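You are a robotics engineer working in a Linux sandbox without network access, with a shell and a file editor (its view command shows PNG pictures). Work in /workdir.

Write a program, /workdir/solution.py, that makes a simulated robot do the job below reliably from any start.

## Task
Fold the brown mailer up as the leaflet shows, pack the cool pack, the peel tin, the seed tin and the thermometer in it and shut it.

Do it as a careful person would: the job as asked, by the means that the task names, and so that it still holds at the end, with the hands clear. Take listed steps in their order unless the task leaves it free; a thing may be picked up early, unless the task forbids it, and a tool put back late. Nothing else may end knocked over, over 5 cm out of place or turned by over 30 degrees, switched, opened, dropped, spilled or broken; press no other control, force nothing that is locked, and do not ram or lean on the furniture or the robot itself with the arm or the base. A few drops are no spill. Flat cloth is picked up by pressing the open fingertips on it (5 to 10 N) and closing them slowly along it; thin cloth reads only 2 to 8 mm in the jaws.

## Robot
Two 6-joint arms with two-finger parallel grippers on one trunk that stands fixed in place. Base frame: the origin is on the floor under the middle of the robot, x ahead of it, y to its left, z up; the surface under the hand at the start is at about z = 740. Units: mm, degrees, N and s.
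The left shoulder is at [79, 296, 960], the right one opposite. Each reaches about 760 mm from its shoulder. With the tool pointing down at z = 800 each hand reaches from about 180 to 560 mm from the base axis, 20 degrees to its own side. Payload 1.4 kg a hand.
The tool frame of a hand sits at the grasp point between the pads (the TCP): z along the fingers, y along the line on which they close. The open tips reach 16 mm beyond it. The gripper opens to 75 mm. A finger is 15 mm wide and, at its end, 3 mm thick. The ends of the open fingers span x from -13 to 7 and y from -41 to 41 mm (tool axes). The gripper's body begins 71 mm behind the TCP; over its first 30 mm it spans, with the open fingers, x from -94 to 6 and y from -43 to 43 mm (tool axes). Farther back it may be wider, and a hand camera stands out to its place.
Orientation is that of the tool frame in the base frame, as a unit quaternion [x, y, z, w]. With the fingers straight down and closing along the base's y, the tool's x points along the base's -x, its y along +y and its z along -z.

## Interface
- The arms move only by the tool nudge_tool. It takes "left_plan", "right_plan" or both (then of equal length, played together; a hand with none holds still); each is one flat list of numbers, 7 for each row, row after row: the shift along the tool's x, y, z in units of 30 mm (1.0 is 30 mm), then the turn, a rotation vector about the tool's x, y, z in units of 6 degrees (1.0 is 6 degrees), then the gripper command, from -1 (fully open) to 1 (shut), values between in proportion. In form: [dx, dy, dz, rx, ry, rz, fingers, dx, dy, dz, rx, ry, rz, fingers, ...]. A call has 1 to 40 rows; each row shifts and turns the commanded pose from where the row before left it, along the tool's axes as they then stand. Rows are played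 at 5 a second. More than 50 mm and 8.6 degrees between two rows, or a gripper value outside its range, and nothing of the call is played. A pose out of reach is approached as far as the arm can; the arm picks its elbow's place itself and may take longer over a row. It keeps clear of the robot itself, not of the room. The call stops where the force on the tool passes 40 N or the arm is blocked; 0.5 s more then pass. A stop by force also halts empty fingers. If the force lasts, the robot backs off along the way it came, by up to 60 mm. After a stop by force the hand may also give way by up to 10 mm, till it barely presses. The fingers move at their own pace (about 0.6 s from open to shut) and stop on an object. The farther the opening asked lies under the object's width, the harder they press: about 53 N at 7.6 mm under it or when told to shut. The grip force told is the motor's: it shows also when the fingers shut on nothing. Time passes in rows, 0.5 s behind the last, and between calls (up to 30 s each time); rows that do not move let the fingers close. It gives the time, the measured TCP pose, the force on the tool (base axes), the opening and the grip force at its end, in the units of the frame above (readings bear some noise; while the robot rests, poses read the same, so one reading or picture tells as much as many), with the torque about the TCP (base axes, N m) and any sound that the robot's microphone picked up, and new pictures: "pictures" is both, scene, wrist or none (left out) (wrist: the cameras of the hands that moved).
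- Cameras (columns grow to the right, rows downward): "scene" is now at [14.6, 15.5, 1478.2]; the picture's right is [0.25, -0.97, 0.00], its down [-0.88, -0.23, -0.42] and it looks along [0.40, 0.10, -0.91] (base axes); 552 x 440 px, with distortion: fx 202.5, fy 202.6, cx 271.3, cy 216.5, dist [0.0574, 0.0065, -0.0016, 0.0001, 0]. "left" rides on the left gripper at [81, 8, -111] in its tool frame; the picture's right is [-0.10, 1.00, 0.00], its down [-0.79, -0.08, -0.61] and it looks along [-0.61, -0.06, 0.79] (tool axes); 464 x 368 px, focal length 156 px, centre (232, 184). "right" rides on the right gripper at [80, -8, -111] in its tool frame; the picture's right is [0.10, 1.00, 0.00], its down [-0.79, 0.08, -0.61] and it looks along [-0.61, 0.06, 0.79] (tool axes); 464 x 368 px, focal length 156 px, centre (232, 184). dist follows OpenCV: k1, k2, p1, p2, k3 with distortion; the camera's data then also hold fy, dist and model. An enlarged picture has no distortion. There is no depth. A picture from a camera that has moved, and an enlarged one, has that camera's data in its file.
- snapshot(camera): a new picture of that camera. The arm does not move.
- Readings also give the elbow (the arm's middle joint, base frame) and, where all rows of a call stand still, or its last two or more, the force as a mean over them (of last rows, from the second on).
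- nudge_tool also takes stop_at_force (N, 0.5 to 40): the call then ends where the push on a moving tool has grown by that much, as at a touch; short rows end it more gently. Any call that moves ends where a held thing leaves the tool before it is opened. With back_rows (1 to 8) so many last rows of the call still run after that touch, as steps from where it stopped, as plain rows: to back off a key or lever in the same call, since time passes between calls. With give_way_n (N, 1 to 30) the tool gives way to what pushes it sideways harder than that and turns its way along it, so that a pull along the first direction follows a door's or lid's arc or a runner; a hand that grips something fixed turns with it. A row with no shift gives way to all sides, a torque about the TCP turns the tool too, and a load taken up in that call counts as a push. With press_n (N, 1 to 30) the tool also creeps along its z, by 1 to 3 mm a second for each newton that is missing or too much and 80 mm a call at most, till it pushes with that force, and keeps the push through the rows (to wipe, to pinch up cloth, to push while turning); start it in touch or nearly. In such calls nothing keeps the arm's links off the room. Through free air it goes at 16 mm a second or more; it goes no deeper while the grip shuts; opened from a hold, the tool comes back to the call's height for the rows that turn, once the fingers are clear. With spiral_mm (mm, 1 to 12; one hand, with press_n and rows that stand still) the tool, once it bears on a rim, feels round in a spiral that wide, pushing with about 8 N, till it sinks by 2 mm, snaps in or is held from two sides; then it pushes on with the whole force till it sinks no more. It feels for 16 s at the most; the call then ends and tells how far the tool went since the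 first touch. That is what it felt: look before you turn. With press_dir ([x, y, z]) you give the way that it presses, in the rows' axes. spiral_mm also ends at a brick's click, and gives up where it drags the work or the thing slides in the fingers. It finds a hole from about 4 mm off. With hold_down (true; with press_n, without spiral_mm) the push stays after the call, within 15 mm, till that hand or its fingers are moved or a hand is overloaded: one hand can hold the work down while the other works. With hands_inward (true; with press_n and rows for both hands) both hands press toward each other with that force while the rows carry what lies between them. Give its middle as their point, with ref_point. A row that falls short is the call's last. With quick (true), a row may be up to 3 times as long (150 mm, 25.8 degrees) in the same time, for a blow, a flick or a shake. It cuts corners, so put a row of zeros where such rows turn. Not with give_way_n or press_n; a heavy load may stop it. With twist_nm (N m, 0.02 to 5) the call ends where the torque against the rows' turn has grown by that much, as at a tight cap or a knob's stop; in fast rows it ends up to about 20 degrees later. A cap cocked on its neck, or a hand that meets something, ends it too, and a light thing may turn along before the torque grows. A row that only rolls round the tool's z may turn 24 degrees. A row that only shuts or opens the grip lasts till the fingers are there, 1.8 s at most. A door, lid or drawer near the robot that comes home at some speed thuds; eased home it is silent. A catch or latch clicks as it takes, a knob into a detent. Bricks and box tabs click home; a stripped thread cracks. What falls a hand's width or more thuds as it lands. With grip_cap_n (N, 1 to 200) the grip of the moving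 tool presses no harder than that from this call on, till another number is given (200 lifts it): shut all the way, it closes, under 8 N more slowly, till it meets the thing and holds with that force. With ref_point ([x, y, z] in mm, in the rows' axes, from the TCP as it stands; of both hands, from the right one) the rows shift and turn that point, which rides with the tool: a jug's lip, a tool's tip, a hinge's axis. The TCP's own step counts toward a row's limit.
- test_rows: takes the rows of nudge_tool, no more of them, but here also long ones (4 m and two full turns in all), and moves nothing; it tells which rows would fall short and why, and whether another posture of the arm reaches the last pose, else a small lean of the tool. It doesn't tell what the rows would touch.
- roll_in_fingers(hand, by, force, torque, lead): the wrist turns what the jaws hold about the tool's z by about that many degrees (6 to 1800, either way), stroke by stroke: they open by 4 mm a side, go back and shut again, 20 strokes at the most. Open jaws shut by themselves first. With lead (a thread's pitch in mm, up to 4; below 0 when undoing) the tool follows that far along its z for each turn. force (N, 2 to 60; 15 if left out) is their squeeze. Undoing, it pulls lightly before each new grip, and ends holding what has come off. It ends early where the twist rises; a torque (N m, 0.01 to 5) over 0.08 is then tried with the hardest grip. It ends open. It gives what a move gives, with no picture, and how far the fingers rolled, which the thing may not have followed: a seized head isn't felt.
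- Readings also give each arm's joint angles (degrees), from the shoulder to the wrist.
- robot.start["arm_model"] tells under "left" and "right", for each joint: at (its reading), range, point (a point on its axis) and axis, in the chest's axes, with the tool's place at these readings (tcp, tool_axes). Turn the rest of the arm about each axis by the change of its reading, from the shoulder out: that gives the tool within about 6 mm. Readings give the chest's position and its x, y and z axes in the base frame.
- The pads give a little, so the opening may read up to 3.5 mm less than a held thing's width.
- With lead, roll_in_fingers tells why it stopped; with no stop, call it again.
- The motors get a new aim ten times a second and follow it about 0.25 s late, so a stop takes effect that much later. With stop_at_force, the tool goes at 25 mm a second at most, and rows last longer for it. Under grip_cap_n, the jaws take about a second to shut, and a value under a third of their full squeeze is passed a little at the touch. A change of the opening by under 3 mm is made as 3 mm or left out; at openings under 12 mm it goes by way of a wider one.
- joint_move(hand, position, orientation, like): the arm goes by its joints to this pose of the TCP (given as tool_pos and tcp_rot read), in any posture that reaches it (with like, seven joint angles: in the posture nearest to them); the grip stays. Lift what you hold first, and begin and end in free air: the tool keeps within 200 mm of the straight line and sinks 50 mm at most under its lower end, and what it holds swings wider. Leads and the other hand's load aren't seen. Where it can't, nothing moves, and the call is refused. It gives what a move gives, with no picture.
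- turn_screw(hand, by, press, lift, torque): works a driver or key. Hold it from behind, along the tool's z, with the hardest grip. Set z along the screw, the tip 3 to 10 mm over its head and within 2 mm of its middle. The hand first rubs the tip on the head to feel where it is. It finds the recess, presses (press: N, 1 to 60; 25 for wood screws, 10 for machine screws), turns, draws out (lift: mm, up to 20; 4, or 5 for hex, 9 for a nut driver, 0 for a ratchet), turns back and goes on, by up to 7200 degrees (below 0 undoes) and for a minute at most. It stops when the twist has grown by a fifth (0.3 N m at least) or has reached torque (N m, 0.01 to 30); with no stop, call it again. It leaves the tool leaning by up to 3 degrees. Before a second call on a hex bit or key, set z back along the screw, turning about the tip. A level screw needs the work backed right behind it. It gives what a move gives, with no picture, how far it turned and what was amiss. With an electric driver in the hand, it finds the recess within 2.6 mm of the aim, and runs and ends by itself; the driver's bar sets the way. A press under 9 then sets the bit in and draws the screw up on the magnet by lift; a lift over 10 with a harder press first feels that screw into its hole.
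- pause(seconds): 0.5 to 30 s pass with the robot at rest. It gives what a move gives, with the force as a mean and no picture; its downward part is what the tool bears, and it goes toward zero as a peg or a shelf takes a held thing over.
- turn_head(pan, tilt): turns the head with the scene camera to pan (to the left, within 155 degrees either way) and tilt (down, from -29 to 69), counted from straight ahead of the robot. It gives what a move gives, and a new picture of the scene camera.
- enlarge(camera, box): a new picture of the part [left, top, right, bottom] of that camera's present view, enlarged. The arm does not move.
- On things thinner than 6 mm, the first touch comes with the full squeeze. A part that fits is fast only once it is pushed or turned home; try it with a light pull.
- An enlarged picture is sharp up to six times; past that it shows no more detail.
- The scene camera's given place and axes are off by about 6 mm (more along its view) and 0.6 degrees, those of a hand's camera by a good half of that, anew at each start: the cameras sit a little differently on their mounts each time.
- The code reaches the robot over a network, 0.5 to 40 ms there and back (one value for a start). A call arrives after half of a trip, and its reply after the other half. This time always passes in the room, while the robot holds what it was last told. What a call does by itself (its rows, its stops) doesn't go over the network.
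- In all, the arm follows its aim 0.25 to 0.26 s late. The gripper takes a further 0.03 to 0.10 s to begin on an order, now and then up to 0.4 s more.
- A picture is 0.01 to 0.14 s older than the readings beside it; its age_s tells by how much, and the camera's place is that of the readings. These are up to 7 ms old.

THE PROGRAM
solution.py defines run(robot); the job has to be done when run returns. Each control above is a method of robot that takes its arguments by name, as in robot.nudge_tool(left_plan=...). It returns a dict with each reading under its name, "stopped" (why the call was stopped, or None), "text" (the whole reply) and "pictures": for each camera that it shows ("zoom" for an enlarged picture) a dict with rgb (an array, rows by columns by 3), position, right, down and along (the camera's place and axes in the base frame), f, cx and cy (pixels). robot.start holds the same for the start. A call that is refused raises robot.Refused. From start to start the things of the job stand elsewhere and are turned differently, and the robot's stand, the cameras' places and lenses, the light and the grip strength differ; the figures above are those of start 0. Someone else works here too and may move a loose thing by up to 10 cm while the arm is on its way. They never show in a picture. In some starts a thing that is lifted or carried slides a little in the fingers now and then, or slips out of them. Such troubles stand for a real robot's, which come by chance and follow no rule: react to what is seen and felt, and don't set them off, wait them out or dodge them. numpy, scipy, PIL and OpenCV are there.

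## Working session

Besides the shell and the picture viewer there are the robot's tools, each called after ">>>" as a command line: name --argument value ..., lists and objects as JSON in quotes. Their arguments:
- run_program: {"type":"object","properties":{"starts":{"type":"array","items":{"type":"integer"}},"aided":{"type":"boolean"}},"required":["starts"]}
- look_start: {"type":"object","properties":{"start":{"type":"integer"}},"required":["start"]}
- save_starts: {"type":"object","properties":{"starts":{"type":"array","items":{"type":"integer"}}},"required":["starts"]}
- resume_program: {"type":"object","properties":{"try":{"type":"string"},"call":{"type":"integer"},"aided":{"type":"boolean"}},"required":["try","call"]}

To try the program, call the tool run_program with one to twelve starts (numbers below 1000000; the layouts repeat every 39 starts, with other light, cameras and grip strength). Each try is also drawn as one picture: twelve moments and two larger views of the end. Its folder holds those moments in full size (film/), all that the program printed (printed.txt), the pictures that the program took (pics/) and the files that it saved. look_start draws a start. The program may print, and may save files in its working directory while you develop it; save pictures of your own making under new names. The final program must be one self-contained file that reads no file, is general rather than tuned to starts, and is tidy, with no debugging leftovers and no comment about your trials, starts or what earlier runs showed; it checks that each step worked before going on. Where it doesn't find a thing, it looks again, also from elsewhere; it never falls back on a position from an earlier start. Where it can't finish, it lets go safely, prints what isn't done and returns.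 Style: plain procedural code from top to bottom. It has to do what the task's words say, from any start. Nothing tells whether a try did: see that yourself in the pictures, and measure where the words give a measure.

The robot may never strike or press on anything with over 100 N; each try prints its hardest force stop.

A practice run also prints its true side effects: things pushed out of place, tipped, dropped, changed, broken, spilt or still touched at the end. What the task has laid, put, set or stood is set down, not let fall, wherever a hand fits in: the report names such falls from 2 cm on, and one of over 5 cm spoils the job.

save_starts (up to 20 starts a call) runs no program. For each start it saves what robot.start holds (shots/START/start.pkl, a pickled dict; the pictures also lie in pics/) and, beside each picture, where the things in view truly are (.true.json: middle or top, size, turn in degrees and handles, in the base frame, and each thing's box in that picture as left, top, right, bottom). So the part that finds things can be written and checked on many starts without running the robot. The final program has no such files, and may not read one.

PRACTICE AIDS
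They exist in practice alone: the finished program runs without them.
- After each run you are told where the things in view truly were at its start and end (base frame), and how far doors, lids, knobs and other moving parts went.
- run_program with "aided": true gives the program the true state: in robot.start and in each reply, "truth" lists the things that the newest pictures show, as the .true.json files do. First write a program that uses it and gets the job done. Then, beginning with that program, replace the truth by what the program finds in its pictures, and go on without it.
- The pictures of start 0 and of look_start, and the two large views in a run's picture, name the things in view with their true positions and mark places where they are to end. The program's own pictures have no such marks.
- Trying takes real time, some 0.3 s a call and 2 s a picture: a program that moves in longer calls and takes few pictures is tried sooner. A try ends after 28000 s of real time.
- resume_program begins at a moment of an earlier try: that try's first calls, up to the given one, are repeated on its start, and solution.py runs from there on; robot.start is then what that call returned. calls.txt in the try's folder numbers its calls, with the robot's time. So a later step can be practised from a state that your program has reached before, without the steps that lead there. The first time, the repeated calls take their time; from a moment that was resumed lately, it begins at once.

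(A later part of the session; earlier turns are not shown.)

```bash
cd /workdir && cat src/d_sight.py src/e_calibrate.py
```

```text
# ---------------------------------------------------------------- pictures

def camera(p):
    return pose(Rotation.from_matrix(np.transpose([p['right'], p['down'], p['along']])).as_matrix(), p['position'])


def project(p, X):
    """The pixels of points in a picture."""
    d = xf(inv(p['pose']), X)
    return d[..., :2] / np.maximum(d[..., 2:], 1) * p['f'] + [p['cx'] - .5, p['cy'] - .5]


def on_table(p):
    """The point of the table's plane that each pixel shows."""
    rows, cols = np.indices(p['rgb'].shape[:2]) + .5
    d = np.dstack([(cols - p['cx']) / p['f'], (rows - p['cy']) / p['f'], np.ones_like(cols)]) @ p['pose'][:3, :3].T
    return p['pose'][:3, 3] + d * (TABLE - p['pose'][2, 3]) / np.minimum(d[..., 2:], -.01)


def zoom(centre, radius):
    """The head camera's picture of what lies within that radius of a point."""
    head = G['head']
    size = head['size']
    half = size * np.clip(head['f'] * radius / xf(inv(head['pose']), centre)[2] / size[0], 1 / 12, .49)
    middle = np.clip(project(head, centre), half, size - half)
    p = call('enlarge', camera='scene', box=[*(middle - half), *(middle + half)])['pictures']['zoom']
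    return dict(p, pose=camera(p) @ G['eye'])


def overview():
    return zoom([430, 0, TABLE], 740)


def hand_view(hand):
    p = call('snapshot', camera=hand)['pictures'][hand]
    return dict(p, pose=where(hand) @ mount(hand, G[hand]['errors']))


def blur(image, px):
    return cv2.GaussianBlur(np.float32(image), (0, 0), px)


def sample(image, q):
    return map_coordinates(image, [q[..., 1], q[..., 0]], order=1)


def grid(*ranges):
    return np.stack(np.meshgrid(*ranges, indexing='ij'), -1).reshape(-1, len(ranges))


def tints(p):
    """Brightness, red against blue and green against both, as logarithms."""
    r, g, b = np.log(blur(p['rgb'], .7) + 4).transpose(2, 0, 1)
    return np.dstack([(r + g + b) / 3, r - b, g - (r + b) / 2])


def arms_in(p):
    """The pixels in which an arm or the robot's stand may be."""
    mask = np.uint8(on_table(p)[..., 0] < 200)
    for hand in SIDE:
        T, P, _ = forward(hand, inverse(hand, reading(hand))[0])
        fingers, rod = xf(T, [[0, -25, -10], [0, 25, -10]]), xf(T, [[0, 0, -118], [85, 0, -114]])
        for a, b, r in (P[2], P[3], 55), (P[3], P[4], 60), (P[5], xf(T, [-44, 0, -70]), 64), (*fingers, 30), (*rod, 22):
            for c in np.linspace(a, b, 8):
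                cv2.circle(mask, project(p, c).astype(int), int(r * p['f'] / max(xf(inv(p['pose']), c)[2], 60)), 1, -1)
    return mask > 0


def against_table(p):
    """The tints, counted from those of the bare table in the same picture."""
    t = tints(p)
    bare = (on_table(p)[..., 0] > G['edge'] + 6) & (abs(t[..., :2] - G['grey'][:2]) < [.7, .15]).all(2)
    return t - (np.median(t[bare], 0) if bare.sum() > 500 else G['grey'])


def survey_table(p):
    """Finds the table's colour and its near edge."""
    t, X, arms = tints(p), on_table(p), arms_in(p)
    middle = t[(abs(X[..., 0] - 480) < 110) & (abs(X[..., 1]) < 520) & ~arms]
    G['grey'] = np.median(middle[abs(middle[:, 1] - np.percentile(middle[:, 1], 25)) < .1], 0)
    bare = (abs(t[..., :2] - G['grey'][:2]) < [.5, .13]).all(2)
    xs = np.arange(440, 203, -4)
    q = project(p, grid(xs, np.arange(-520, 521, 5), [TABLE]))
    share = sample(np.float32(bare & ~arms), q).reshape(len(xs), -1).sum(1) / sample(np.float32(~arms), q).reshape(len(xs), -1).sum(1)
    G['edge'] = next((x for x, s in zip(xs, share) if s < .3), xs[-1])


def placed(points, places):
    """A set of points at each of many places (x, y, yaw) on the table."""
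    (u, v, z), x, y, c, s = points.T, places[:, :1], places[:, 1:2], cs(places[:, 2:]), sn(places[:, 2:])
    return np.dstack([x + c * u - s * v, y + s * u + c * v, TABLE + z + 0 * x])


def gathered(p, image, points, places):
    """For each place, the mean of an image at the points."""
    return sample(image, project(p, placed(points, places))).mean(1)


def edge_strength(J, q, d):
    """How plain an edge is at the pixels q that runs in the directions d."""
    xx, xy, yy = (sample(j, q) for j in J)
    tx, ty = np.moveaxis(d, -1, 0) / (norm(d, axis=-1) + 1e-6)
    across, along = xx * ty * ty - 2 * xy * tx * ty + yy * tx * tx, xx * tx * tx + 2 * xy * tx * ty + yy * ty * ty
    return np.sqrt(np.maximum(across - .3 * along, 0))


def edge_tensor(t):
    gx, gy = (cv2.Sobel(t[..., :2], -1, *d, scale=1 / 8) for d in ((1, 0), (0, 1)))
    return [blur((a * b).sum(2), 1.2) for a, b in ((gx, gx), (gx, gy), (gy, gy))]


# ---------------------------------------------------------------- finding the mailer and the angles of its creases

LOOPS = [np.array([(u, v, CARD / 2) for u, v in panel[3]]) for panel in PANELS.values()]
EDGE_AT = np.c_[EDGE, np.full(len(EDGE), CARD / 2), np.ones(len(EDGE))]
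EDGE_ALONG = np.c_[-EDGE_OUT[:, 1], EDGE_OUT[:, 0], np.zeros((len(EDGE), 2))]


def card_points(folds, step=18):
    """Points spread over the card as it is folded."""
    P = grid(np.arange(-207, 208, step), np.arange(-108, 271, step), [CARD / 2])
    return np.concatenate([xf(F, P[panel_at(P[:, :2]) == i + 1]) for i, F in enumerate(frames(folds).values())])


def evidence(p):
    """What speaks for card at each pixel, the edges there, and whether the pixel is free of the arms."""
    t = against_table(p)
    brown = np.clip((t[..., 1] - .22) / .1, -1, 1)
    arms = cv2.morphologyEx(np.uint8((brown < -.3) & arms_in(p)), cv2.MORPH_OPEN, np.ones((5, 5)))
    known = 1 - blur(cv2.dilate(arms, np.ones((7, 7))), 1)
    return brown * known * np.where(on_table(p)[..., 0] > G['edge'] + 6, 1, brown < 0), edge_tensor(t), known


def agreement(p, seen, B, folds):
    """How well the outline and the visible edges of the mailer, so placed and folded, match a picture."""
    brown, J, known = seen
    F = B @ np.array(list(frames(folds).values()))
    mask = np.zeros(brown.shape, np.uint8)
    for T, loop in zip(F, LOOPS):
        cv2.fillPoly(mask, [np.int32(project(p, xf(T, loop)) * 16)], 1, shift=4)
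    X, D = (np.einsum('nij,nj->ni', F[EDGE_PANEL], A) for A in (EDGE_AT, EDGE_ALONG))
    eye, S = (inv(F) @ p['pose'][:, 3])[:, None, :3], X @ inv(F)[:, :3].transpose(0, 2, 1)
    t = (CARD / 2 - eye[..., 2]) / (S[..., 2] - eye[..., 2])
    met = panel_at(eye[..., :2] + t[..., None] * (S - eye)[..., :2]) == np.arange(1, len(F) + 1)[:, None]
    q = project(p, X[:, :3])
    d = project(p, (X + D)[:, :3]) - q
    weight = ~(met & (t < .995)).any(0) * sample(known, q) * np.where(EDGE_GAP > 1, 4, 1.2) * norm(d, axis=1)
    drawn = np.zeros(brown.shape, np.float32)
    np.add.at(drawn, tuple(np.clip(q[:, ::-1] + .5, 0, np.array(brown.shape) - 1).astype(int).T), weight)
    weight /= np.maximum(5 * sample(blur(drawn, 2), q), 1)  # an edge of the picture counts once, however many lie on it
    return weight @ (np.tanh(edge_strength(J, q, d) / .09) - .4) + .15 * cv2.mean(brown, mask)[0] * cv2.countNonZero(mask)


def fit_mailer(p, seen, B, folds, free):
    """The place and folds that match best; free gives the creases that may have changed, each with its range."""
    names = list(free)
    start = np.r_[place_of(B), [folds.get(name, 0) for name in names]]
    low, high = np.array([(-1e4, 1e4)] * 3 + list(free.values())).T
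    ways = list(np.diag([1, 1, .5] + [1] * len(names)))
    ways += [ways[3 + names.index(PANELS[name][0])] - ways[3 + i] for i, name in enumerate(names)
             if PANELS[name][0] in names and PANELS[name][2] == PANELS[PANELS[name][0]][2]]

    def state(x):
        return flat(*x[:3]), {**folds, **dict(zip(names, x[3:]))}

    def scan(x, way, steps):
        return max(np.unique(np.clip(x + np.outer(steps, way), low, high), axis=0),
                   key=lambda x: agreement(p, seen, *state(x)) - 3 * np.log(1 + ((x - start)[3:] / 10) ** 2).sum())

    x = start
    for step in 4, 2, 1.5, .7, .3:
        for _ in range(12):
            before = x
            for way in ways[:3]:
                x = scan(x, way, step * np.arange(-2, 3))
            if (x == before).all():
                break
        for way in ways[3:] if step < 4 else []:
            x = scan(x, way, np.arange(-99, 100, 3) if step > 1 else step * np.arange(-4, 5))
    return state(x)


def search_mailer(p, turns):
    """Looks for the mailer all over the table, turned by up to so many degrees from how it lay."""
    places = grid(np.arange(220, 640, 16), np.arange(-320, 360, 16), place_of(G['B'])[2] + np.arange(-turns, turns + 1, 9))
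    brown, points = blur(evidence(p)[0], 2), card_points(G['folds'])
    G['B'] = flat(*places[np.concatenate([gathered(p, brown, points, part) for part in np.array_split(places, 30)]).argmax()])


def mailer_view():
    X = xf(G['B'], card_points(G['folds']))
    middle = (X.min(0) + X.max(0)) / 2
    return zoom(middle, 1.25 * norm(X - middle, axis=1).max() + 40)


def look(free=None):
    """Measures where the mailer is and how the free creases stand."""
    for turns in 27, 180, 180, 0:
        p = mailer_view()
        seen = evidence(p)
        B, folds = fit_mailer(p, seen, G['B'], G['folds'], free or {})
        points, place = card_points(folds), place_of(B)[None]
        cover = gathered(p, seen[0], points, place)[0] / (gathered(p, abs(seen[0]), points, place)[0] + .02)
        dbg(cover < .85 and say('COVER %.2f' % cover))
        if cover > .7:
            moved_by = gap(B, G['B'])
            G.update(B=B, folds=folds)
            dbg(report('look', free))
            return moved_by
        if turns:
            go_home(out=480)
            search_mailer(overview(), turns)
    raise Unfinished('the mailer is not to be found')
# ---------------------------------------------------------------- calibrating the arms and cameras on the flat blank

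FINGER_ENDS = np.array([[6, -39, 15.5], [6, 39, 15.5]])
ARM_SPREAD = np.array([1, 1, 1, 2, 2, 2, 3, 3, 3, .35, .35, .35, 1e-3, .04, .1, .3, .4, .5, 4, 4, 1])
EYE_SPREAD = np.array([6, 6, 10, .01, .01, .01])
# postures for the left hand's views: offset from the blank, height, turn of the hand, its lean, and where to
FIRST_VIEWS = [(0, 90, 850, -10, 10, -40), (20, 0, 820, -70, 25, -70), (-30, 30, 820, 30, 20, -20), (30, -10, 850, -30, 35, -50)]
SECOND_VIEWS = [(0, 130, 825, 0, 55, -90), (0, 70, 830, -110, 25, -100), (0, -20, 820, 0, 8, 0), (-10, 60, 820, 0, 35, -60)]


def fit_outline(p, B):
    """The camera's pose in the flat blank's frame, the weights of that pose, and the share of the outline matched."""
    rgb, C, free = p['rgb'].astype(float), inv(B) @ p['pose'], EDGE_GAP > 8
    warm, bright = blur(rgb[..., 0] - np.exp(G['grey'][1]) * rgb[..., 2], .6), rgb.sum(2)
    X = np.c_[EDGE[free], np.full(free.sum(), CARD)]

    def pixels(points, change=np.zeros(6)):
        return project(dict(p, pose=C @ twist(change)), points)

    for reach in 24, 16, 10, 6, 4, 3, 3:
        q = pixels(X)
        n = (pixels(X + EDGE_ALONG[free, :3] / 2) - q) @ [[0, 1], [-1, 0]]
        n /= norm(n, axis=1)[:, None] + 1e-9
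        offsets = np.arange(-reach - 3, reach + 3.1, .5)
        Q = q[:, None] + n[:, None] * offsets[:, None]
        c, light = (map_coordinates(image, [Q[..., 1], Q[..., 0]], order=1, mode='nearest') for image in (warm, bright))
        step = (c[:, 4:-8] - c[:, 8:-4]) * (light[:, 12:] > .45 * light[:, :-12])
        best = step[:, 1:-1].argmax(1) + 1
        a, b, c = (step[np.arange(len(q)), best + k] for k in (-1, 0, 1))
        off = offsets[6:-6][best] + .5 * np.clip(.5 * (a - c) / np.minimum(a - 2 * b + c, -1e-6), -1, 1)
        shown = (xf(inv(C), X)[:, 2] > 20) & ((q > 3) & (q < np.array(rgb.shape[1::-1]) - 4)).all(1)
        found = shown & (b > .25 * np.percentile(b, 80))
        J = np.transpose([((pixels(X, d) - q) * n).sum(1) / d.sum() for d in np.diag([.1] * 3 + [1e-3] * 3)])
        x = np.zeros(6)
        for k in range(1, 9):
            w = found / (1 + ((off - J @ x) / max(.35, reach / 3 / k)) ** 2) ** 2
            H = J.T @ (J * w[:, None]) + np.diag([1e-3] * 3 + [20] * 3) * reach
            x = np.linalg.solve(H, J.T @ (w * off))
        C = C @ twist(x)
    weights = inv(np.linalg.cholesky(.6 * inv(H) + np.diag([.5] * 3 + [np.radians(.08)] * 3) ** 2))
    return C, weights, (found & (abs(off - J @ x) < 1)).sum() / max(shown.sum(), 100)


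def finger_end(p, guess):
    """The pixel of a dark fingertip near where it is expected, or None."""
    scale = p['f'] / 156.5
    left, top = np.round(guess - 11 * scale).astype(int).clip(0)
    part = blur(p['rgb'].mean(2), .8)[top:int(guess[1] + 11 * scale), left:int(guess[0] + 11 * scale)]
    dark, light = np.percentile(part, 4), np.median(part[:len(part) // 4])
    labels = cv2.connectedComponents(np.uint8(part < (dark + light) / 2))[1]
    rows, cols = np.nonzero(labels == max(labels[-1], key=lambda k: k and (labels == k).sum()))
    if light > dark + 15 and rows.min() > 0:
        return np.array([left + cols[rows < rows.min() + 2 * scale].mean(), top + rows.min() - .5])


def hand_views(hand, postures):
    """The hand camera's poses over the blank in several postures, and where the fingertips are in its picture."""
    s, views, close = SIDE[hand], [], []
    x, y = np.clip(xf(G['B'], MIDDLE)[:2], (350, -130), (440, 130))
    for dx, dy, z, turn, lean, toward in postures:
        R = rot([sn(s * toward), -cs(s * toward), 0], lean) @ aim(0, s * turn)
        travel({hand: goal(R, [x + dx, y + s * dy, z], (0, 0, 0), w=75)}, settle=1)
        C, weights, share = fit_outline(hand_view(hand), G['B'])
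        dbg(share < .5 and say('view', hand, '%.2f' % share))
        if share > .4:
            q = inverse(hand, reading(hand))[0]
            views.append((hand, (q, weight_torques(hand, q)), C, weights))
        if z < 840:
            close.append(call('enlarge', camera=hand, box=[168, 113, 296, 214.5])['pictures']['zoom'])
    go_home(hand)
    p = dict(close[0], rgb=np.max([c['rgb'] for c in close], 0), pose=MOUNT[hand])
    ends = [(hand, dict(p, rgb=None), X, finger_end(p, project(p, X))) for X in FINGER_ENDS]
    return views, [end for end in ends if end[3] is not None]


def calibrate(postures):
    """Adds a round of views of the blank, and finds the errors of the arms and the head camera from all rounds."""
    (views, ends), (more_views, more_ends) = hand_views('left', postures), hand_views('right', postures)
    if look()[0] > 5 or min(len(views), len(more_views)) < 2:
        raise Stopped('the blank did not lie still')
    p = mailer_view()
    G['rounds'].append((place_of(G['B']), views + more_views + [('head', camera(p), *fit_outline(p, G['B'])[:2])]))
    G['ends'] += ends + more_ends

    def unpack(x):
        blanks = [flat(*place + 20 * change) for (place, _), change in zip(G['rounds'], x[48:].reshape(-1, 3))]
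        return {'left': x[:21] * ARM_SPREAD, 'right': x[21:42] * ARM_SPREAD}, twist(x[42:48] * EYE_SPREAD), blanks

    def misfit(x):
        (errors, eye, blanks), rest = unpack(x), [x]
        for B, (_, seen) in zip(blanks, G['rounds']):
            for by, read, C, weights in seen:
                T = read @ eye if by == 'head' else true_pose(by, errors[by], *read) @ mount(by, errors[by])
                E = inv(B @ C) @ T
                rest.append(weights @ np.r_[E[:3, 3], rotvec(E[:3, :3])])
        for hand, close, X, pixel in G['ends']:
            rest.append((project(dict(close, pose=mount(hand, errors[hand])), X) - pixel) * 450 / close['f'])
        return np.concatenate(rest)

    best = least_squares(misfit, np.zeros(48 + 3 * len(G['rounds'])), loss='soft_l1', f_scale=2.5, max_nfev=15)
    errors, G['eye'], (*_, G['B']) = unpack(best.x)
    for hand in SIDE:
        G[hand]['errors'] = errors[hand]
    dbg(say('calibrated', len(views + more_views), len(G['ends']), 'cost %.0f' % best.cost, 'eye', G['eye'][:3, 3], np.degrees(rotvec(G['eye'][:3, :3])), errors['left'][:6], errors['right'][:6]))
```

```bash
cd /workdir && cat src/f_things.py src/g_blank.py
```

```text
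# ---------------------------------------------------------------- finding the things to be packed

THINGS = {'cool pack': (84, 50, 18), 'peel tin': (46, 46, 18), 'seed tin': (46, 46, 18), 'thermometer': (60, 32, 16)}


def outline(name, margin, z):
    """Points round a thing at a height, by so many millimetres outside it."""
    length, breadth, _ = THINGS[name]
    P = np.c_[cs(np.arange(5, 360, 10)), sn(np.arange(5, 360, 10))]
    if length > breadth:
        P /= (P ** 10).sum(1)[:, None] ** .1
    return np.c_[P * [length / 2 + margin, breadth / 2 + margin], np.full(len(P), z)]


def likeness(name, t, J, px):
    """How much each pixel looks like the thing (blue, orange, gold, or colourless print), and how unlike what is round it."""
    warm, red = t[..., 1], t[..., 1] / 2 - t[..., 2]
    if name == 'peel tin':
        xx, xy, yy = (blur(j, px) for j in J)
        crossing = np.sqrt(np.maximum(xx + yy - np.hypot(xx - yy, 2 * xy), 0))
        coloured, dark = np.clip((abs(warm) - .15) / .12, 0, 1), np.clip((-blur(t[..., 0], px) - .45) / .25, 0, 1)
        busy = np.clip(np.sqrt(J[0] + J[2]) / .04 - .4, 0, 1.5)
        return np.tanh(crossing / .05) - 2 * coloured - 2 * dark, busy * (1 - blur(coloured, 1))
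    orange = np.clip((red - .33) / .12, 0, 1)
    like = {'cool pack': np.clip((-warm - .25) / .2, 0, 1), 'thermometer': orange,
            'seed tin': np.clip((warm - .55) / .15, 0, 1) * (1 - 2 * orange)}[name]
    return like, like.clip(0)


def fit_thing(p, name, middle, reach, z=0):
    """The place (x, y, yaw) near the middle that looks most like the thing standing at that height, and its score."""
    t, (length, breadth, height) = against_table(p), THINGS[name]
    J, px = edge_tensor(t), p['f'] / norm(p['pose'][:3, 3] - [*middle, TABLE])
    like, unlike = likeness(name, t, J, 4 * px)
    inside = np.concatenate([outline(name, margin, z + height)[::step] for margin, step in ((-3, 2), (-8, 3), (-14, 4))])
    around = outline(name, 16, z + 9)[::2]

    def rough(places):
        return gathered(p, like, inside, places) - gathered(p, unlike, around, places)

    def score(places):
        top, foot = (project(p, placed(outline(name, 0, z + h), places)) for h in (height - 1, 1))
        along = np.roll(top, 1, 1) - np.roll(top, -1, 1)
        out = along @ [[0, 1], [-1, 0]] / (norm(along, axis=2, keepdims=True) + 1e-6)
        out *= np.sign(((top - top.mean(1, keepdims=True)) * out).sum(2, keepdims=True)) * (1 + 1.5 * px)
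        limb = np.where(((foot - top) * out).sum(2, keepdims=True) > 0, foot, top)
        if name == 'peel tin':
            return rough(places) + np.tanh(edge_strength(J, top, along) / .05).mean(1)
        return rough(places) + (sample(like, limb - out) - sample(unlike, limb + out)).mean(1)

    places = grid(*(np.arange(m - r, m + r + 1, 6) for m, r in zip(middle, np.broadcast_to(reach, 2))), [0])
    turns = np.arange(0, 180, 20) if length > breadth else [0]
    places = (places[np.argsort(rough(places))[-300:], None] + np.outer(turns, UP)).reshape(-1, 3)
    for step in 2.5, 1, .4:
        near = np.arange(-3, 4) * step
        places = places[score(places).argmax()] + grid(near, near, 2 * near if length > breadth else [0])
    scores = score(places)
    return places[scores.argmax()], scores.max()


def in_mailer(place):
    return (abs(xf(inv(G['B']), [*place[:2], TABLE])[:2]) < (86, 56)).all()


def rest_height(name, place):
    """How high over the table a thing stands at a place: on the mailer's floor, or on what is packed there."""
    below = [p[3] + THINGS[other][2] for other, p in G['things'].items()
             if other in G['packed'] and other != name and norm(p[:2] - place[:2]) < 30]
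    return max(below, default=CARD * in_mailer(place))


def find(name):
    """Finds a thing where it was last, or else anywhere on the table, with the hands out of the way."""
    for out in None, 480, 310, 560:
        place = G['things'].get(name)
        if out:
            go_home(out=out)
            place = fit_thing(overview(), name, (460, 0), (290, 620))[0]
        if place is not None:
            z = rest_height(name, place)
            place, score = fit_thing(zoom([*place[:2], TABLE + z], 150), name, place[:2], 50, z)
            dbg(score < 1.2 and say(name, 'score %.2f' % score))
            if score > 1:
                G['things'][name] = np.r_[place, z]
                dbg(report_item(name))
                return
    raise Unfinished(f'the {name} is not to be found')


# ---------------------------------------------------------------- moving the things

def jaws(place, toward, lean, w, lift=0):
    """The hand astride a thing that stands at a place (x, y, yaw, height), or so much higher."""
    return goal(aim(lean, toward), [*place[:2], TABLE + place[3] + 12.5 + lift], (-2, 0, 9), w=w)


def obstacles(name):
    """Points on the raised parts of the mailer and on the other things."""
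    card = xf(G['B'], card_points(G['folds'], 9))
    things = [placed(outline(other, margin, p[3] + THINGS[other][2]), p[None, :3])[0]
              for other, p in G['things'].items() if other != name for margin in (0, -10)]
    return np.concatenate([card[card[:, 2] > TABLE + 8]] + things)


def clearance(g, points):
    """How near the fingers and the gripper's body come to the points."""
    x, y, z = xf(inv(g['T']), points).T
    back, thick = (np.interp(-z, [-16, 0, 20, 33, 56], sizes) for sizes in ([6, 15, 38, 50, 92], [3, 5.5, 10, 16, 28]))
    fingers = np.max([x - 6.5, -back - x, abs(y) - g['w'] / 2 - thick, g['w'] / 2 - abs(y), z - 16], 0)
    body = np.max([x - np.where(z < -96, 97, 6.5), -94 - x, abs(y) - 50, z + 56], 0)
    return min(fingers.min(), body.min())


def choose_grip(name, target, leans):
    """The hand, the way that it points and its lean that best take a thing and set it down at the target."""
    (length, breadth, _), place, points = THINGS[name], G['things'][name], obstacles(name)
    if length > breadth:
        towards = [(place[2] + turn + off, off) for turn in (0, 180) for off in (0, -12, 12, -25, 25, -35, 35)]
    else:
        towards = [(toward, 0) for toward in range(0, 360, 15)]
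    grips = []
    for hand in SIDE:
        for lean in leans:
            there = min(room(hand, jaws(target, target[2], lean, 0, lift)['T']) for lift in (0, 80))
            for toward, off in towards:
                g = jaws(place, toward, lean, min(75, breadth + 28 + abs(off)))
                reach = min(there, room(hand, g['T']), room(hand, shift(40 * UP) @ g['T']))
                clear = min(clearance(g, points), 12) if reach > 2.5 else 0
                if clear > 0:
                    worth = min(reach, 14) + 1.5 * clear - abs(off) / 3 - abs(lean - 25) / 10 + 5 * (SIDE[hand] * place[1] > 0)
                    grips.append((worth, hand, toward, off, lean, g['w']))
    return max(grips)[1:] if grips else None


def carry_over(hand, start, end):
    """Carries a thing level and low over the table, higher only across the mailer's walls."""
    shoulder, way = np.array([60, 300 * SIDE[hand], 0]), []
    a, b = (xf(g['T'], g['point']) for g in (start, end))
    rolls = [wrapped(azimuth(-g['T'][:, 0]) - azimuth(p - shoulder)) for g, p in ((start, a), (end, b))]
    for t in np.linspace(0, 1, 13):
        p = a + t * (b - a)
        turn = azimuth(p - shoulder) + np.interp(t, [.25, .8], rolls) - azimuth(-end['T'][:, 0])
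        p[2] = TABLE + np.interp(norm(p[:2] - G['B'][:2, 3]), [170, 240], [100 if fold('front') > 30 else 48, 48])
        way.append(goal(rot(UP, turn) @ end['T'][:3, :3], p, end['point']))
    drive({hand: way}, 40, 7.5, carrying=True)


def set_down(hand, name, g):
    drive({hand: [moved(g, shift(18 * UP)), moved(g, shift(-1.5 * UP))]}, 10, settle=1, carrying=True)
    dbg(sh('down', hand))
    drive({hand: dict(g, w=THINGS[name][1] + 9)}, settle=2, grip_cap_n=200)
    drive({hand: [drawn_back(stay(hand), 10, 18), above(drawn_back(stay(hand), 25), 110)]}, 20)


def move_thing(name, target, leans):
    """Takes a thing to the target (x, y, yaw, height); tells whether there was a grip for that."""
    grip = choose_grip(name, target, leans)
    dbg(say('grip', name, grip))
    if not grip:
        return False
    (hand, toward, off, lean, w), place, breadth = grip, G['things'][name], THINGS[name][1]
    travel({hand: [above(stay(hand, w=w), 150), jaws(place, toward, lean, w, 75)]}, settle=1)
    seen, score = fit_thing(hand_view(hand), name, place[:2], 60, place[3])
    dbg(say('near', seen - place[:3], '%.2f' % score))
    if score < .8 or norm(seen[:2] - place[:2]) > 25:
        raise Stopped('the thing is no longer there')
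    place = G['things'][name] = np.r_[seen, place[3]]
    if THINGS[name][0] > breadth:
        toward += wrapped(seen[2] + off - toward, 180)
    drive({hand: [jaws(place, toward, lean, w, lift) for lift in (25, 0)]}, 15)
    drive({hand: stay(hand, w=0)}, settle=5, grip_cap_n=30)
    dbg(sh('holds', hand))
    if not breadth - 6 < width(hand) < breadth + 5:
        raise Stopped('a bad grip')
    start, end = stay(hand), jaws(target, target[2], lean, 0)
    try:
        carry_over(hand, start, end)
        call('pause', seconds=.5)
        held = xf(where(hand), start['point']) - (TABLE + 12.5) * UP
        seen, score = fit_thing(hand_view(hand), name, held[:2], 15, held[2])
        slid = (seen[:2] - held[:2]) @ [cs(target[2]), sn(target[2])] * (score > .6)
        dbg(say('in hand', seen[:2] - held[:2], '%.2f' % score, width(hand)))
        if width(hand) < breadth - 8:
            raise Stopped('the thing has slipped out')
        G['things'][name] = target
        set_down(hand, name, moved(end, shift([-slid * cs(target[2]), -slid * sn(target[2]), 0])))
    except Stopped:
        if width(hand) > breadth - 8 and stay(hand)['w'] == 0:
            G['things'][name] = place
            carry_over(hand, stay(hand), start)
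            set_down(hand, name, start)
        raise
    return True


def park(name, keep_clear):
    """Sets a thing down at its side of the table, away from the others and from the points to be kept clear."""
    s = np.sign(G['things'][name][1])
    spots = grid(np.arange(max(G['edge'] + 60, 330), 600, 15), s * np.arange(390, 501, 15))
    others = np.array([p[:2] for other, p in G['things'].items() if other != name])
    free = np.minimum(norm(spots[:, None] - others, axis=2).min(1) - 110, norm(spots[:, None] - keep_clear, axis=2).min(1) - 85)
    spots = spots[np.argsort(norm(spots - (420, 400 * s), axis=1) - 10 * free.clip(None, 5))]
    if not any(move_thing(name, np.r_[spot, toward * s, 0], range(-30, 51, 10)) for spot in spots[:24:4] for toward in (0, 60, -60)):
        raise Unfinished(f'the {name} is out of reach')


def pack(name, u, base=None):
    """Packs a thing on the floor of the mailer, or on another thing."""
    spot = G['things'][base][:2] if base else xf(G['B'], [u, 4, 0])[:2]
    if not move_thing(name, np.r_[spot, place_of(G['B'])[2] + 90, rest_height(name, spot)], range(20, 41, 5)):
        park(name, G['B'][None, :2, 3])
# ---------------------------------------------------------------- sliding the flat blank

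SPOTS = np.array([(s * u, v, CARD) for s in (1, -1) for u, v in
                  ((190, 33), (190, -33), (122, 0), (118, -85), (50, -90), (118, 85), (108, 180), (50, 170), (45, 250))])


def on_the_way(A, B, t):
    return between(A @ shift(MIDDLE), B @ shift(MIDDLE), t) @ shift(-MIDDLE)


def standing(hand, p):
    """Fingers about upright at a point of the table."""
    out = p[:2] - [60, 300 * SIDE[hand]]
    return aim(np.clip((norm(out) - 480) / 5, 0, 25), azimuth(out))


def pressing_spots(B):
    """Two spots far apart on the blank that the hands can press, over the table, all the way to B."""
    paths = np.array([xf(on_the_way(G['B'], B, t), SPOTS) for t in (0, .5, 1)])
    ease = {h: [min(min(room(h, goal(standing(h, p), p)['T']), (p[0] - G['edge'] - 15) / 2) for p in path)
                for path in paths.transpose(1, 0, 2)] for h in SIDE}
    pairs = []
    for i, k in grid(range(len(SPOTS)), range(len(SPOTS))):
        apart, across = norm(SPOTS[i] - SPOTS[k]), (paths[:, i, 1] - paths[:, k, 1]).min()
        least = min(ease['left'][i], ease['right'][k], (across - 120) / 8)
        if apart > 255 and least > 3:
            pairs.append((min(least, 10) + apart / 15 - norm((SPOTS[i] + SPOTS[k]) / 2 - MIDDLE) / 12, i, k))
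    return pairs and dict(zip(SIDE, SPOTS[list(max(pairs)[1:])]))


def slide(target):
    """Draws the blank toward the target with two fingertips, as far as one stroke goes."""
    A, turn = G['B'], wrapped(place_of(target)[2] - place_of(G['B'])[2])
    far = xf(A, MIDDLE)[0] > xf(target, MIDDLE)[0] + 50  # turned there, it might sweep what stands behind it
    for most, share in (15 if far else 58, 1), (40, 1), (25, 1), (12, 1), (12, .5), (0, .3):
        middle = xf(A, MIDDLE) + share * 1.1 * (xf(target, MIDDLE) - xf(A, MIDDLE))
        B = pose(rot(UP, np.clip(turn + np.clip(turn, -8, 8), -most, most)) @ A[:3, :3], middle) @ shift(-MIDDLE)
        spots = pressing_spots(B)
        if spots:
            break
    else:
        raise Unfinished('the blank is out of reach')
    dbg(say('slide', place_of(B), spots))
    rise = dict.fromkeys(SIDE, 0)

    def press(hand, t, z=0, force=0, pull=0):
        p, ahead = (xf(on_the_way(A, B, k), spots[hand]) for k in (t, t + .01))
        R = standing(hand, p)
        return goal(R, p + (z + rise[hand]) * UP, lowest(R), force * (pull * (ahead - p) / (norm(ahead - p) + .05) - UP))

    travel({h: press(h, 0, 35) for h in SIDE})
    drive({h: [press(h, 0, 7), press(h, 0), press(h, 0, 0, 7)] for h in SIDE}, 10)
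    for h in SIDE:
        rise[h] += bear(h, 10)
    drive({h: [press(h, t, 0, 7, 1) for t in np.linspace(0, 1, 6)] for h in SIDE}, 20)
    drive({h: [press(h, 1, 3), press(h, 1, 50)] for h in SIDE}, 15)
    G['B'] = on_the_way(A, B, .85)


def lies_at(target, mm, deg):
    return (gap(G['B'] @ shift(MIDDLE / 2), target @ shift(MIDDLE / 2)) < (mm, deg)).all()


# ---------------------------------------------------------------- the front and back walls

def near_side():
    """The axis of the mailer that points at the robot."""
    return np.round(G['B'][:3, :3].T @ [-1, 0, 0] / 1.4)


def pinch_up(hand, flap, along, length, tilt=40, lean=0):
    """One fingertip in the crease, the other at the flap's edge; the hand tilts and takes the flap up."""
    out = np.array([*PANELS[flap][2], 0])
    crease = np.r_[PANELS[flap][1], CARD] + along * near_side()
    dip, wide = G['dips'].get(flap, -3.7), length + 13

    def way(angle, force=0, z=0, w=0, share=0):
        e = cs(angle) * out + sn(angle) * UP
        R = axes(sn(angle) * out - cs(angle) * UP, near_side()) @ rot([0, -1, 0], lean)
        point = (min(lean, 6), np.sign(R[:, 1] @ e) * (share - .5) * length, 16)
        return at_mailer(R, crease + share * length * e + z * UP, point, -force * UP, w)

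    def level(force, z, w=wide):
        return way(dip, force, z - 1.4 - length / 2 * sn(dip), w, .5)

    travel({hand: level(0, 40)})
    drive({hand: [level(0, 8), level(0, 0), level(14, 0)]}, 8)
    rise = bear(hand, 21)
    drive({hand: level(14, rise, 0)}, settle=5, grip_cap_n=13)
    dbg(sh('pinch %.1f' % dip, hand))
    first, angle = width(hand), 0
    for next_angle in 7, .6 * tilt, tilt:
        if width(hand) > length - 14:
            angle = next_angle
            drive({hand: way(angle, 16, rise)}, deg=6, grip_cap_n=13 if angle < 8 else 22)
            rise += bear(hand, 21) if angle < tilt else 0
    dbg(say('tilted', angle, width(hand)))
    if width(hand) > length - 14:
        call('pause', seconds=3)
        G['folds'][flap] = 19
    G['dips'][flap] = dip + (2 if first < length - 5 else -1.5)
    drive({hand: [way(angle / 2, 10, rise), way(angle / 2, 0, 5)]}, deg=6)
    drive({hand: way(angle / 2, 0, 8, wide)}, settle=1, grip_cap_n=200)
    drive({hand: way(angle / 2, 0, 60, wide)})


def hold(hand, R, spot, force=22, over=110):
    """Presses the mailer's floor down with the shut fingertips, coming in at that height."""
    def press(z, newtons=0):
        return at_mailer(R, [*spot, CARD + z], lowest(R), -newtons * UP)

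    travel({hand: [above(stay(hand, w=0), max(over, 150)), press(over)]})
    drive({hand: [press(40), press(10)]}, 25)
    drive({hand: [press(0), press(0, force - 6)]}, 5)
    bear(hand, force)


def let_go(hand, back=0, up=110):
    drive({hand: [drawn_back(stay(hand), 0, 4), drawn_back(stay(hand), back, up)]}, 25)


def poke(wall, r, z, lean, F=(0, 0)):
    """Shut fingers that point in over a wall's crease, their tip r outside it and z over the table."""
    out = np.array([*PANELS[wall][2], 0])
    crease = np.r_[PANELS[wall][1], 0] - (22 if wall == 'back' else 0) * near_side()
    R = axes(-sn(lean) * out - cs(lean) * UP, near_side())
    return at_mailer(R, crease + r * out + z * UP, (0, -3 * np.sign(R[:, 1] @ out), 16), F[0] * out + F[1] * UP)


def behind(wall, angle, r, lean, force=0):
    """The fingertips on the outside of a wall that is folded by that angle."""
    return poke(wall, r * cs(angle) + 1.4 * sn(angle), 1.4 + r * sn(angle) - 1.4 * cs(angle), lean,
                (-force * sn(angle), force * cs(angle)))


def overfold(hand, wall, angles, leans, holder=None):
    """Pushes a wall far past upright and holds it there until the crease has set, so that it springs back upright."""
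    def way(angle, force, r=0):
        return behind(wall, angle, r or 50 - angle / 25, np.interp(angle, angles, leans), force)

    drive({hand: [way(a, 1 + a / 25) for a in np.linspace(angles[0], 136, 9)] + [way(146, 26 if holder else 20)]}, 10)
    if holder:
        let_go(holder, 70, 20)
        drive({hand: way(150, 30)})
    call('pause', seconds=8)
    dbg(peek('peak'))
    drive({hand: [way(*a) for a in ((135, 5, 43), (120, 3, 41), (100, 1, 39), (80, 0, 38), (70, 0, 38))]}, 15)
    drive({hand: drawn_back(stay(hand), 40, 20)})
    G['folds'].update({wall: 85, **{wall + ' ear' + end: -13 for end in END.values()}})


def raise_back(hand):
    """Gets under the raised tuck flap, lifts the lid to start the back wall's crease, and then folds that wall."""
    hold(OTHER[hand], axes([0, sn(20), -cs(20)], near_side()), (-45 * near_side()[0], -15))
    travel({hand: poke('back', 250, 50, 57)})
    if fold('back') < 28:
        drive({hand: [poke('back', *a) for a in ((234, 10, 57), (202, 10, 57), (198, 25, 68))]}, 10)
        drive({hand: [behind('back', a, r, 80) for a, r in ((16, 198), (33, 198), (52, 198), (35, 195), (33, 150), (32, 110))]}, 20)
        drive({hand: [behind('back', a, 105 + a / 6, 80, 2) for a in (45, 60, 70, 80)]}, 20)
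        dbg(peek('up'))
        drive({hand: [behind('back', a, 112, 80) for a in (60, 40)]}, 25)
    drive({hand: poke('back', 90, 24, 68)}, 25)
    drive({hand: poke('back', 43, 22, 68)}, 12)
    overfold(hand, 'back', [35, 50, 80, 146], [68, 76, 76, 45], OTHER[hand])
    G['folds']['lid'] = -25
    drive({hand: poke('back', 200, 70, 57)})


def raise_front(hand):
    travel({hand: poke('front', 85, 50, 50)})
    hold(OTHER[hand], axes([0, sn(7), -cs(7)], near_side()) @ rot([0, -1, 0], 12), (0, 12), over=260)
    drive({hand: [poke('front', 70, 10, 50), poke('front', 46, 10, 50)]}, 10)
    overfold(hand, 'front', [20, 50, 140], [50, 60, 60])
    let_go(OTHER[hand], up=260)
    travel({OTHER[hand]: above(home(OTHER[hand], 0), 260)})


def draw_round(hand, target):
    """Takes the front wall between the fingers and draws the mailer over the table to the target."""
    A = G['B']
    R = axes(-UP, [-SIDE[hand], 0, 0]) @ rot([0, -1, 0], 18)

    def grip(t, z, w):
        return moved(goal(R, [0, -57, z], w=w), on_the_way(A, target, t))

    travel({hand: [above(stay(hand), 260), grip(0, 260, 45)]})
    drive({hand: grip(0, 85, 45)})
    drive({hand: grip(0, 25, 45)}, 20)
    drive({hand: grip(0, 25, 0)}, settle=3)
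    if not 1 < width(hand) < 6:
        raise Stopped('the wall is not in the fingers')
    drive({hand: [grip(t, 27, 0) for t in np.linspace(0, 1, 8)]}, 20, 5, settle=1)
    G['B'] = target
    drive({hand: [grip(1, 25, 0), grip(1, 25, 45)]}, settle=2)
    drive({hand: grip(1, 120, 45)})
```

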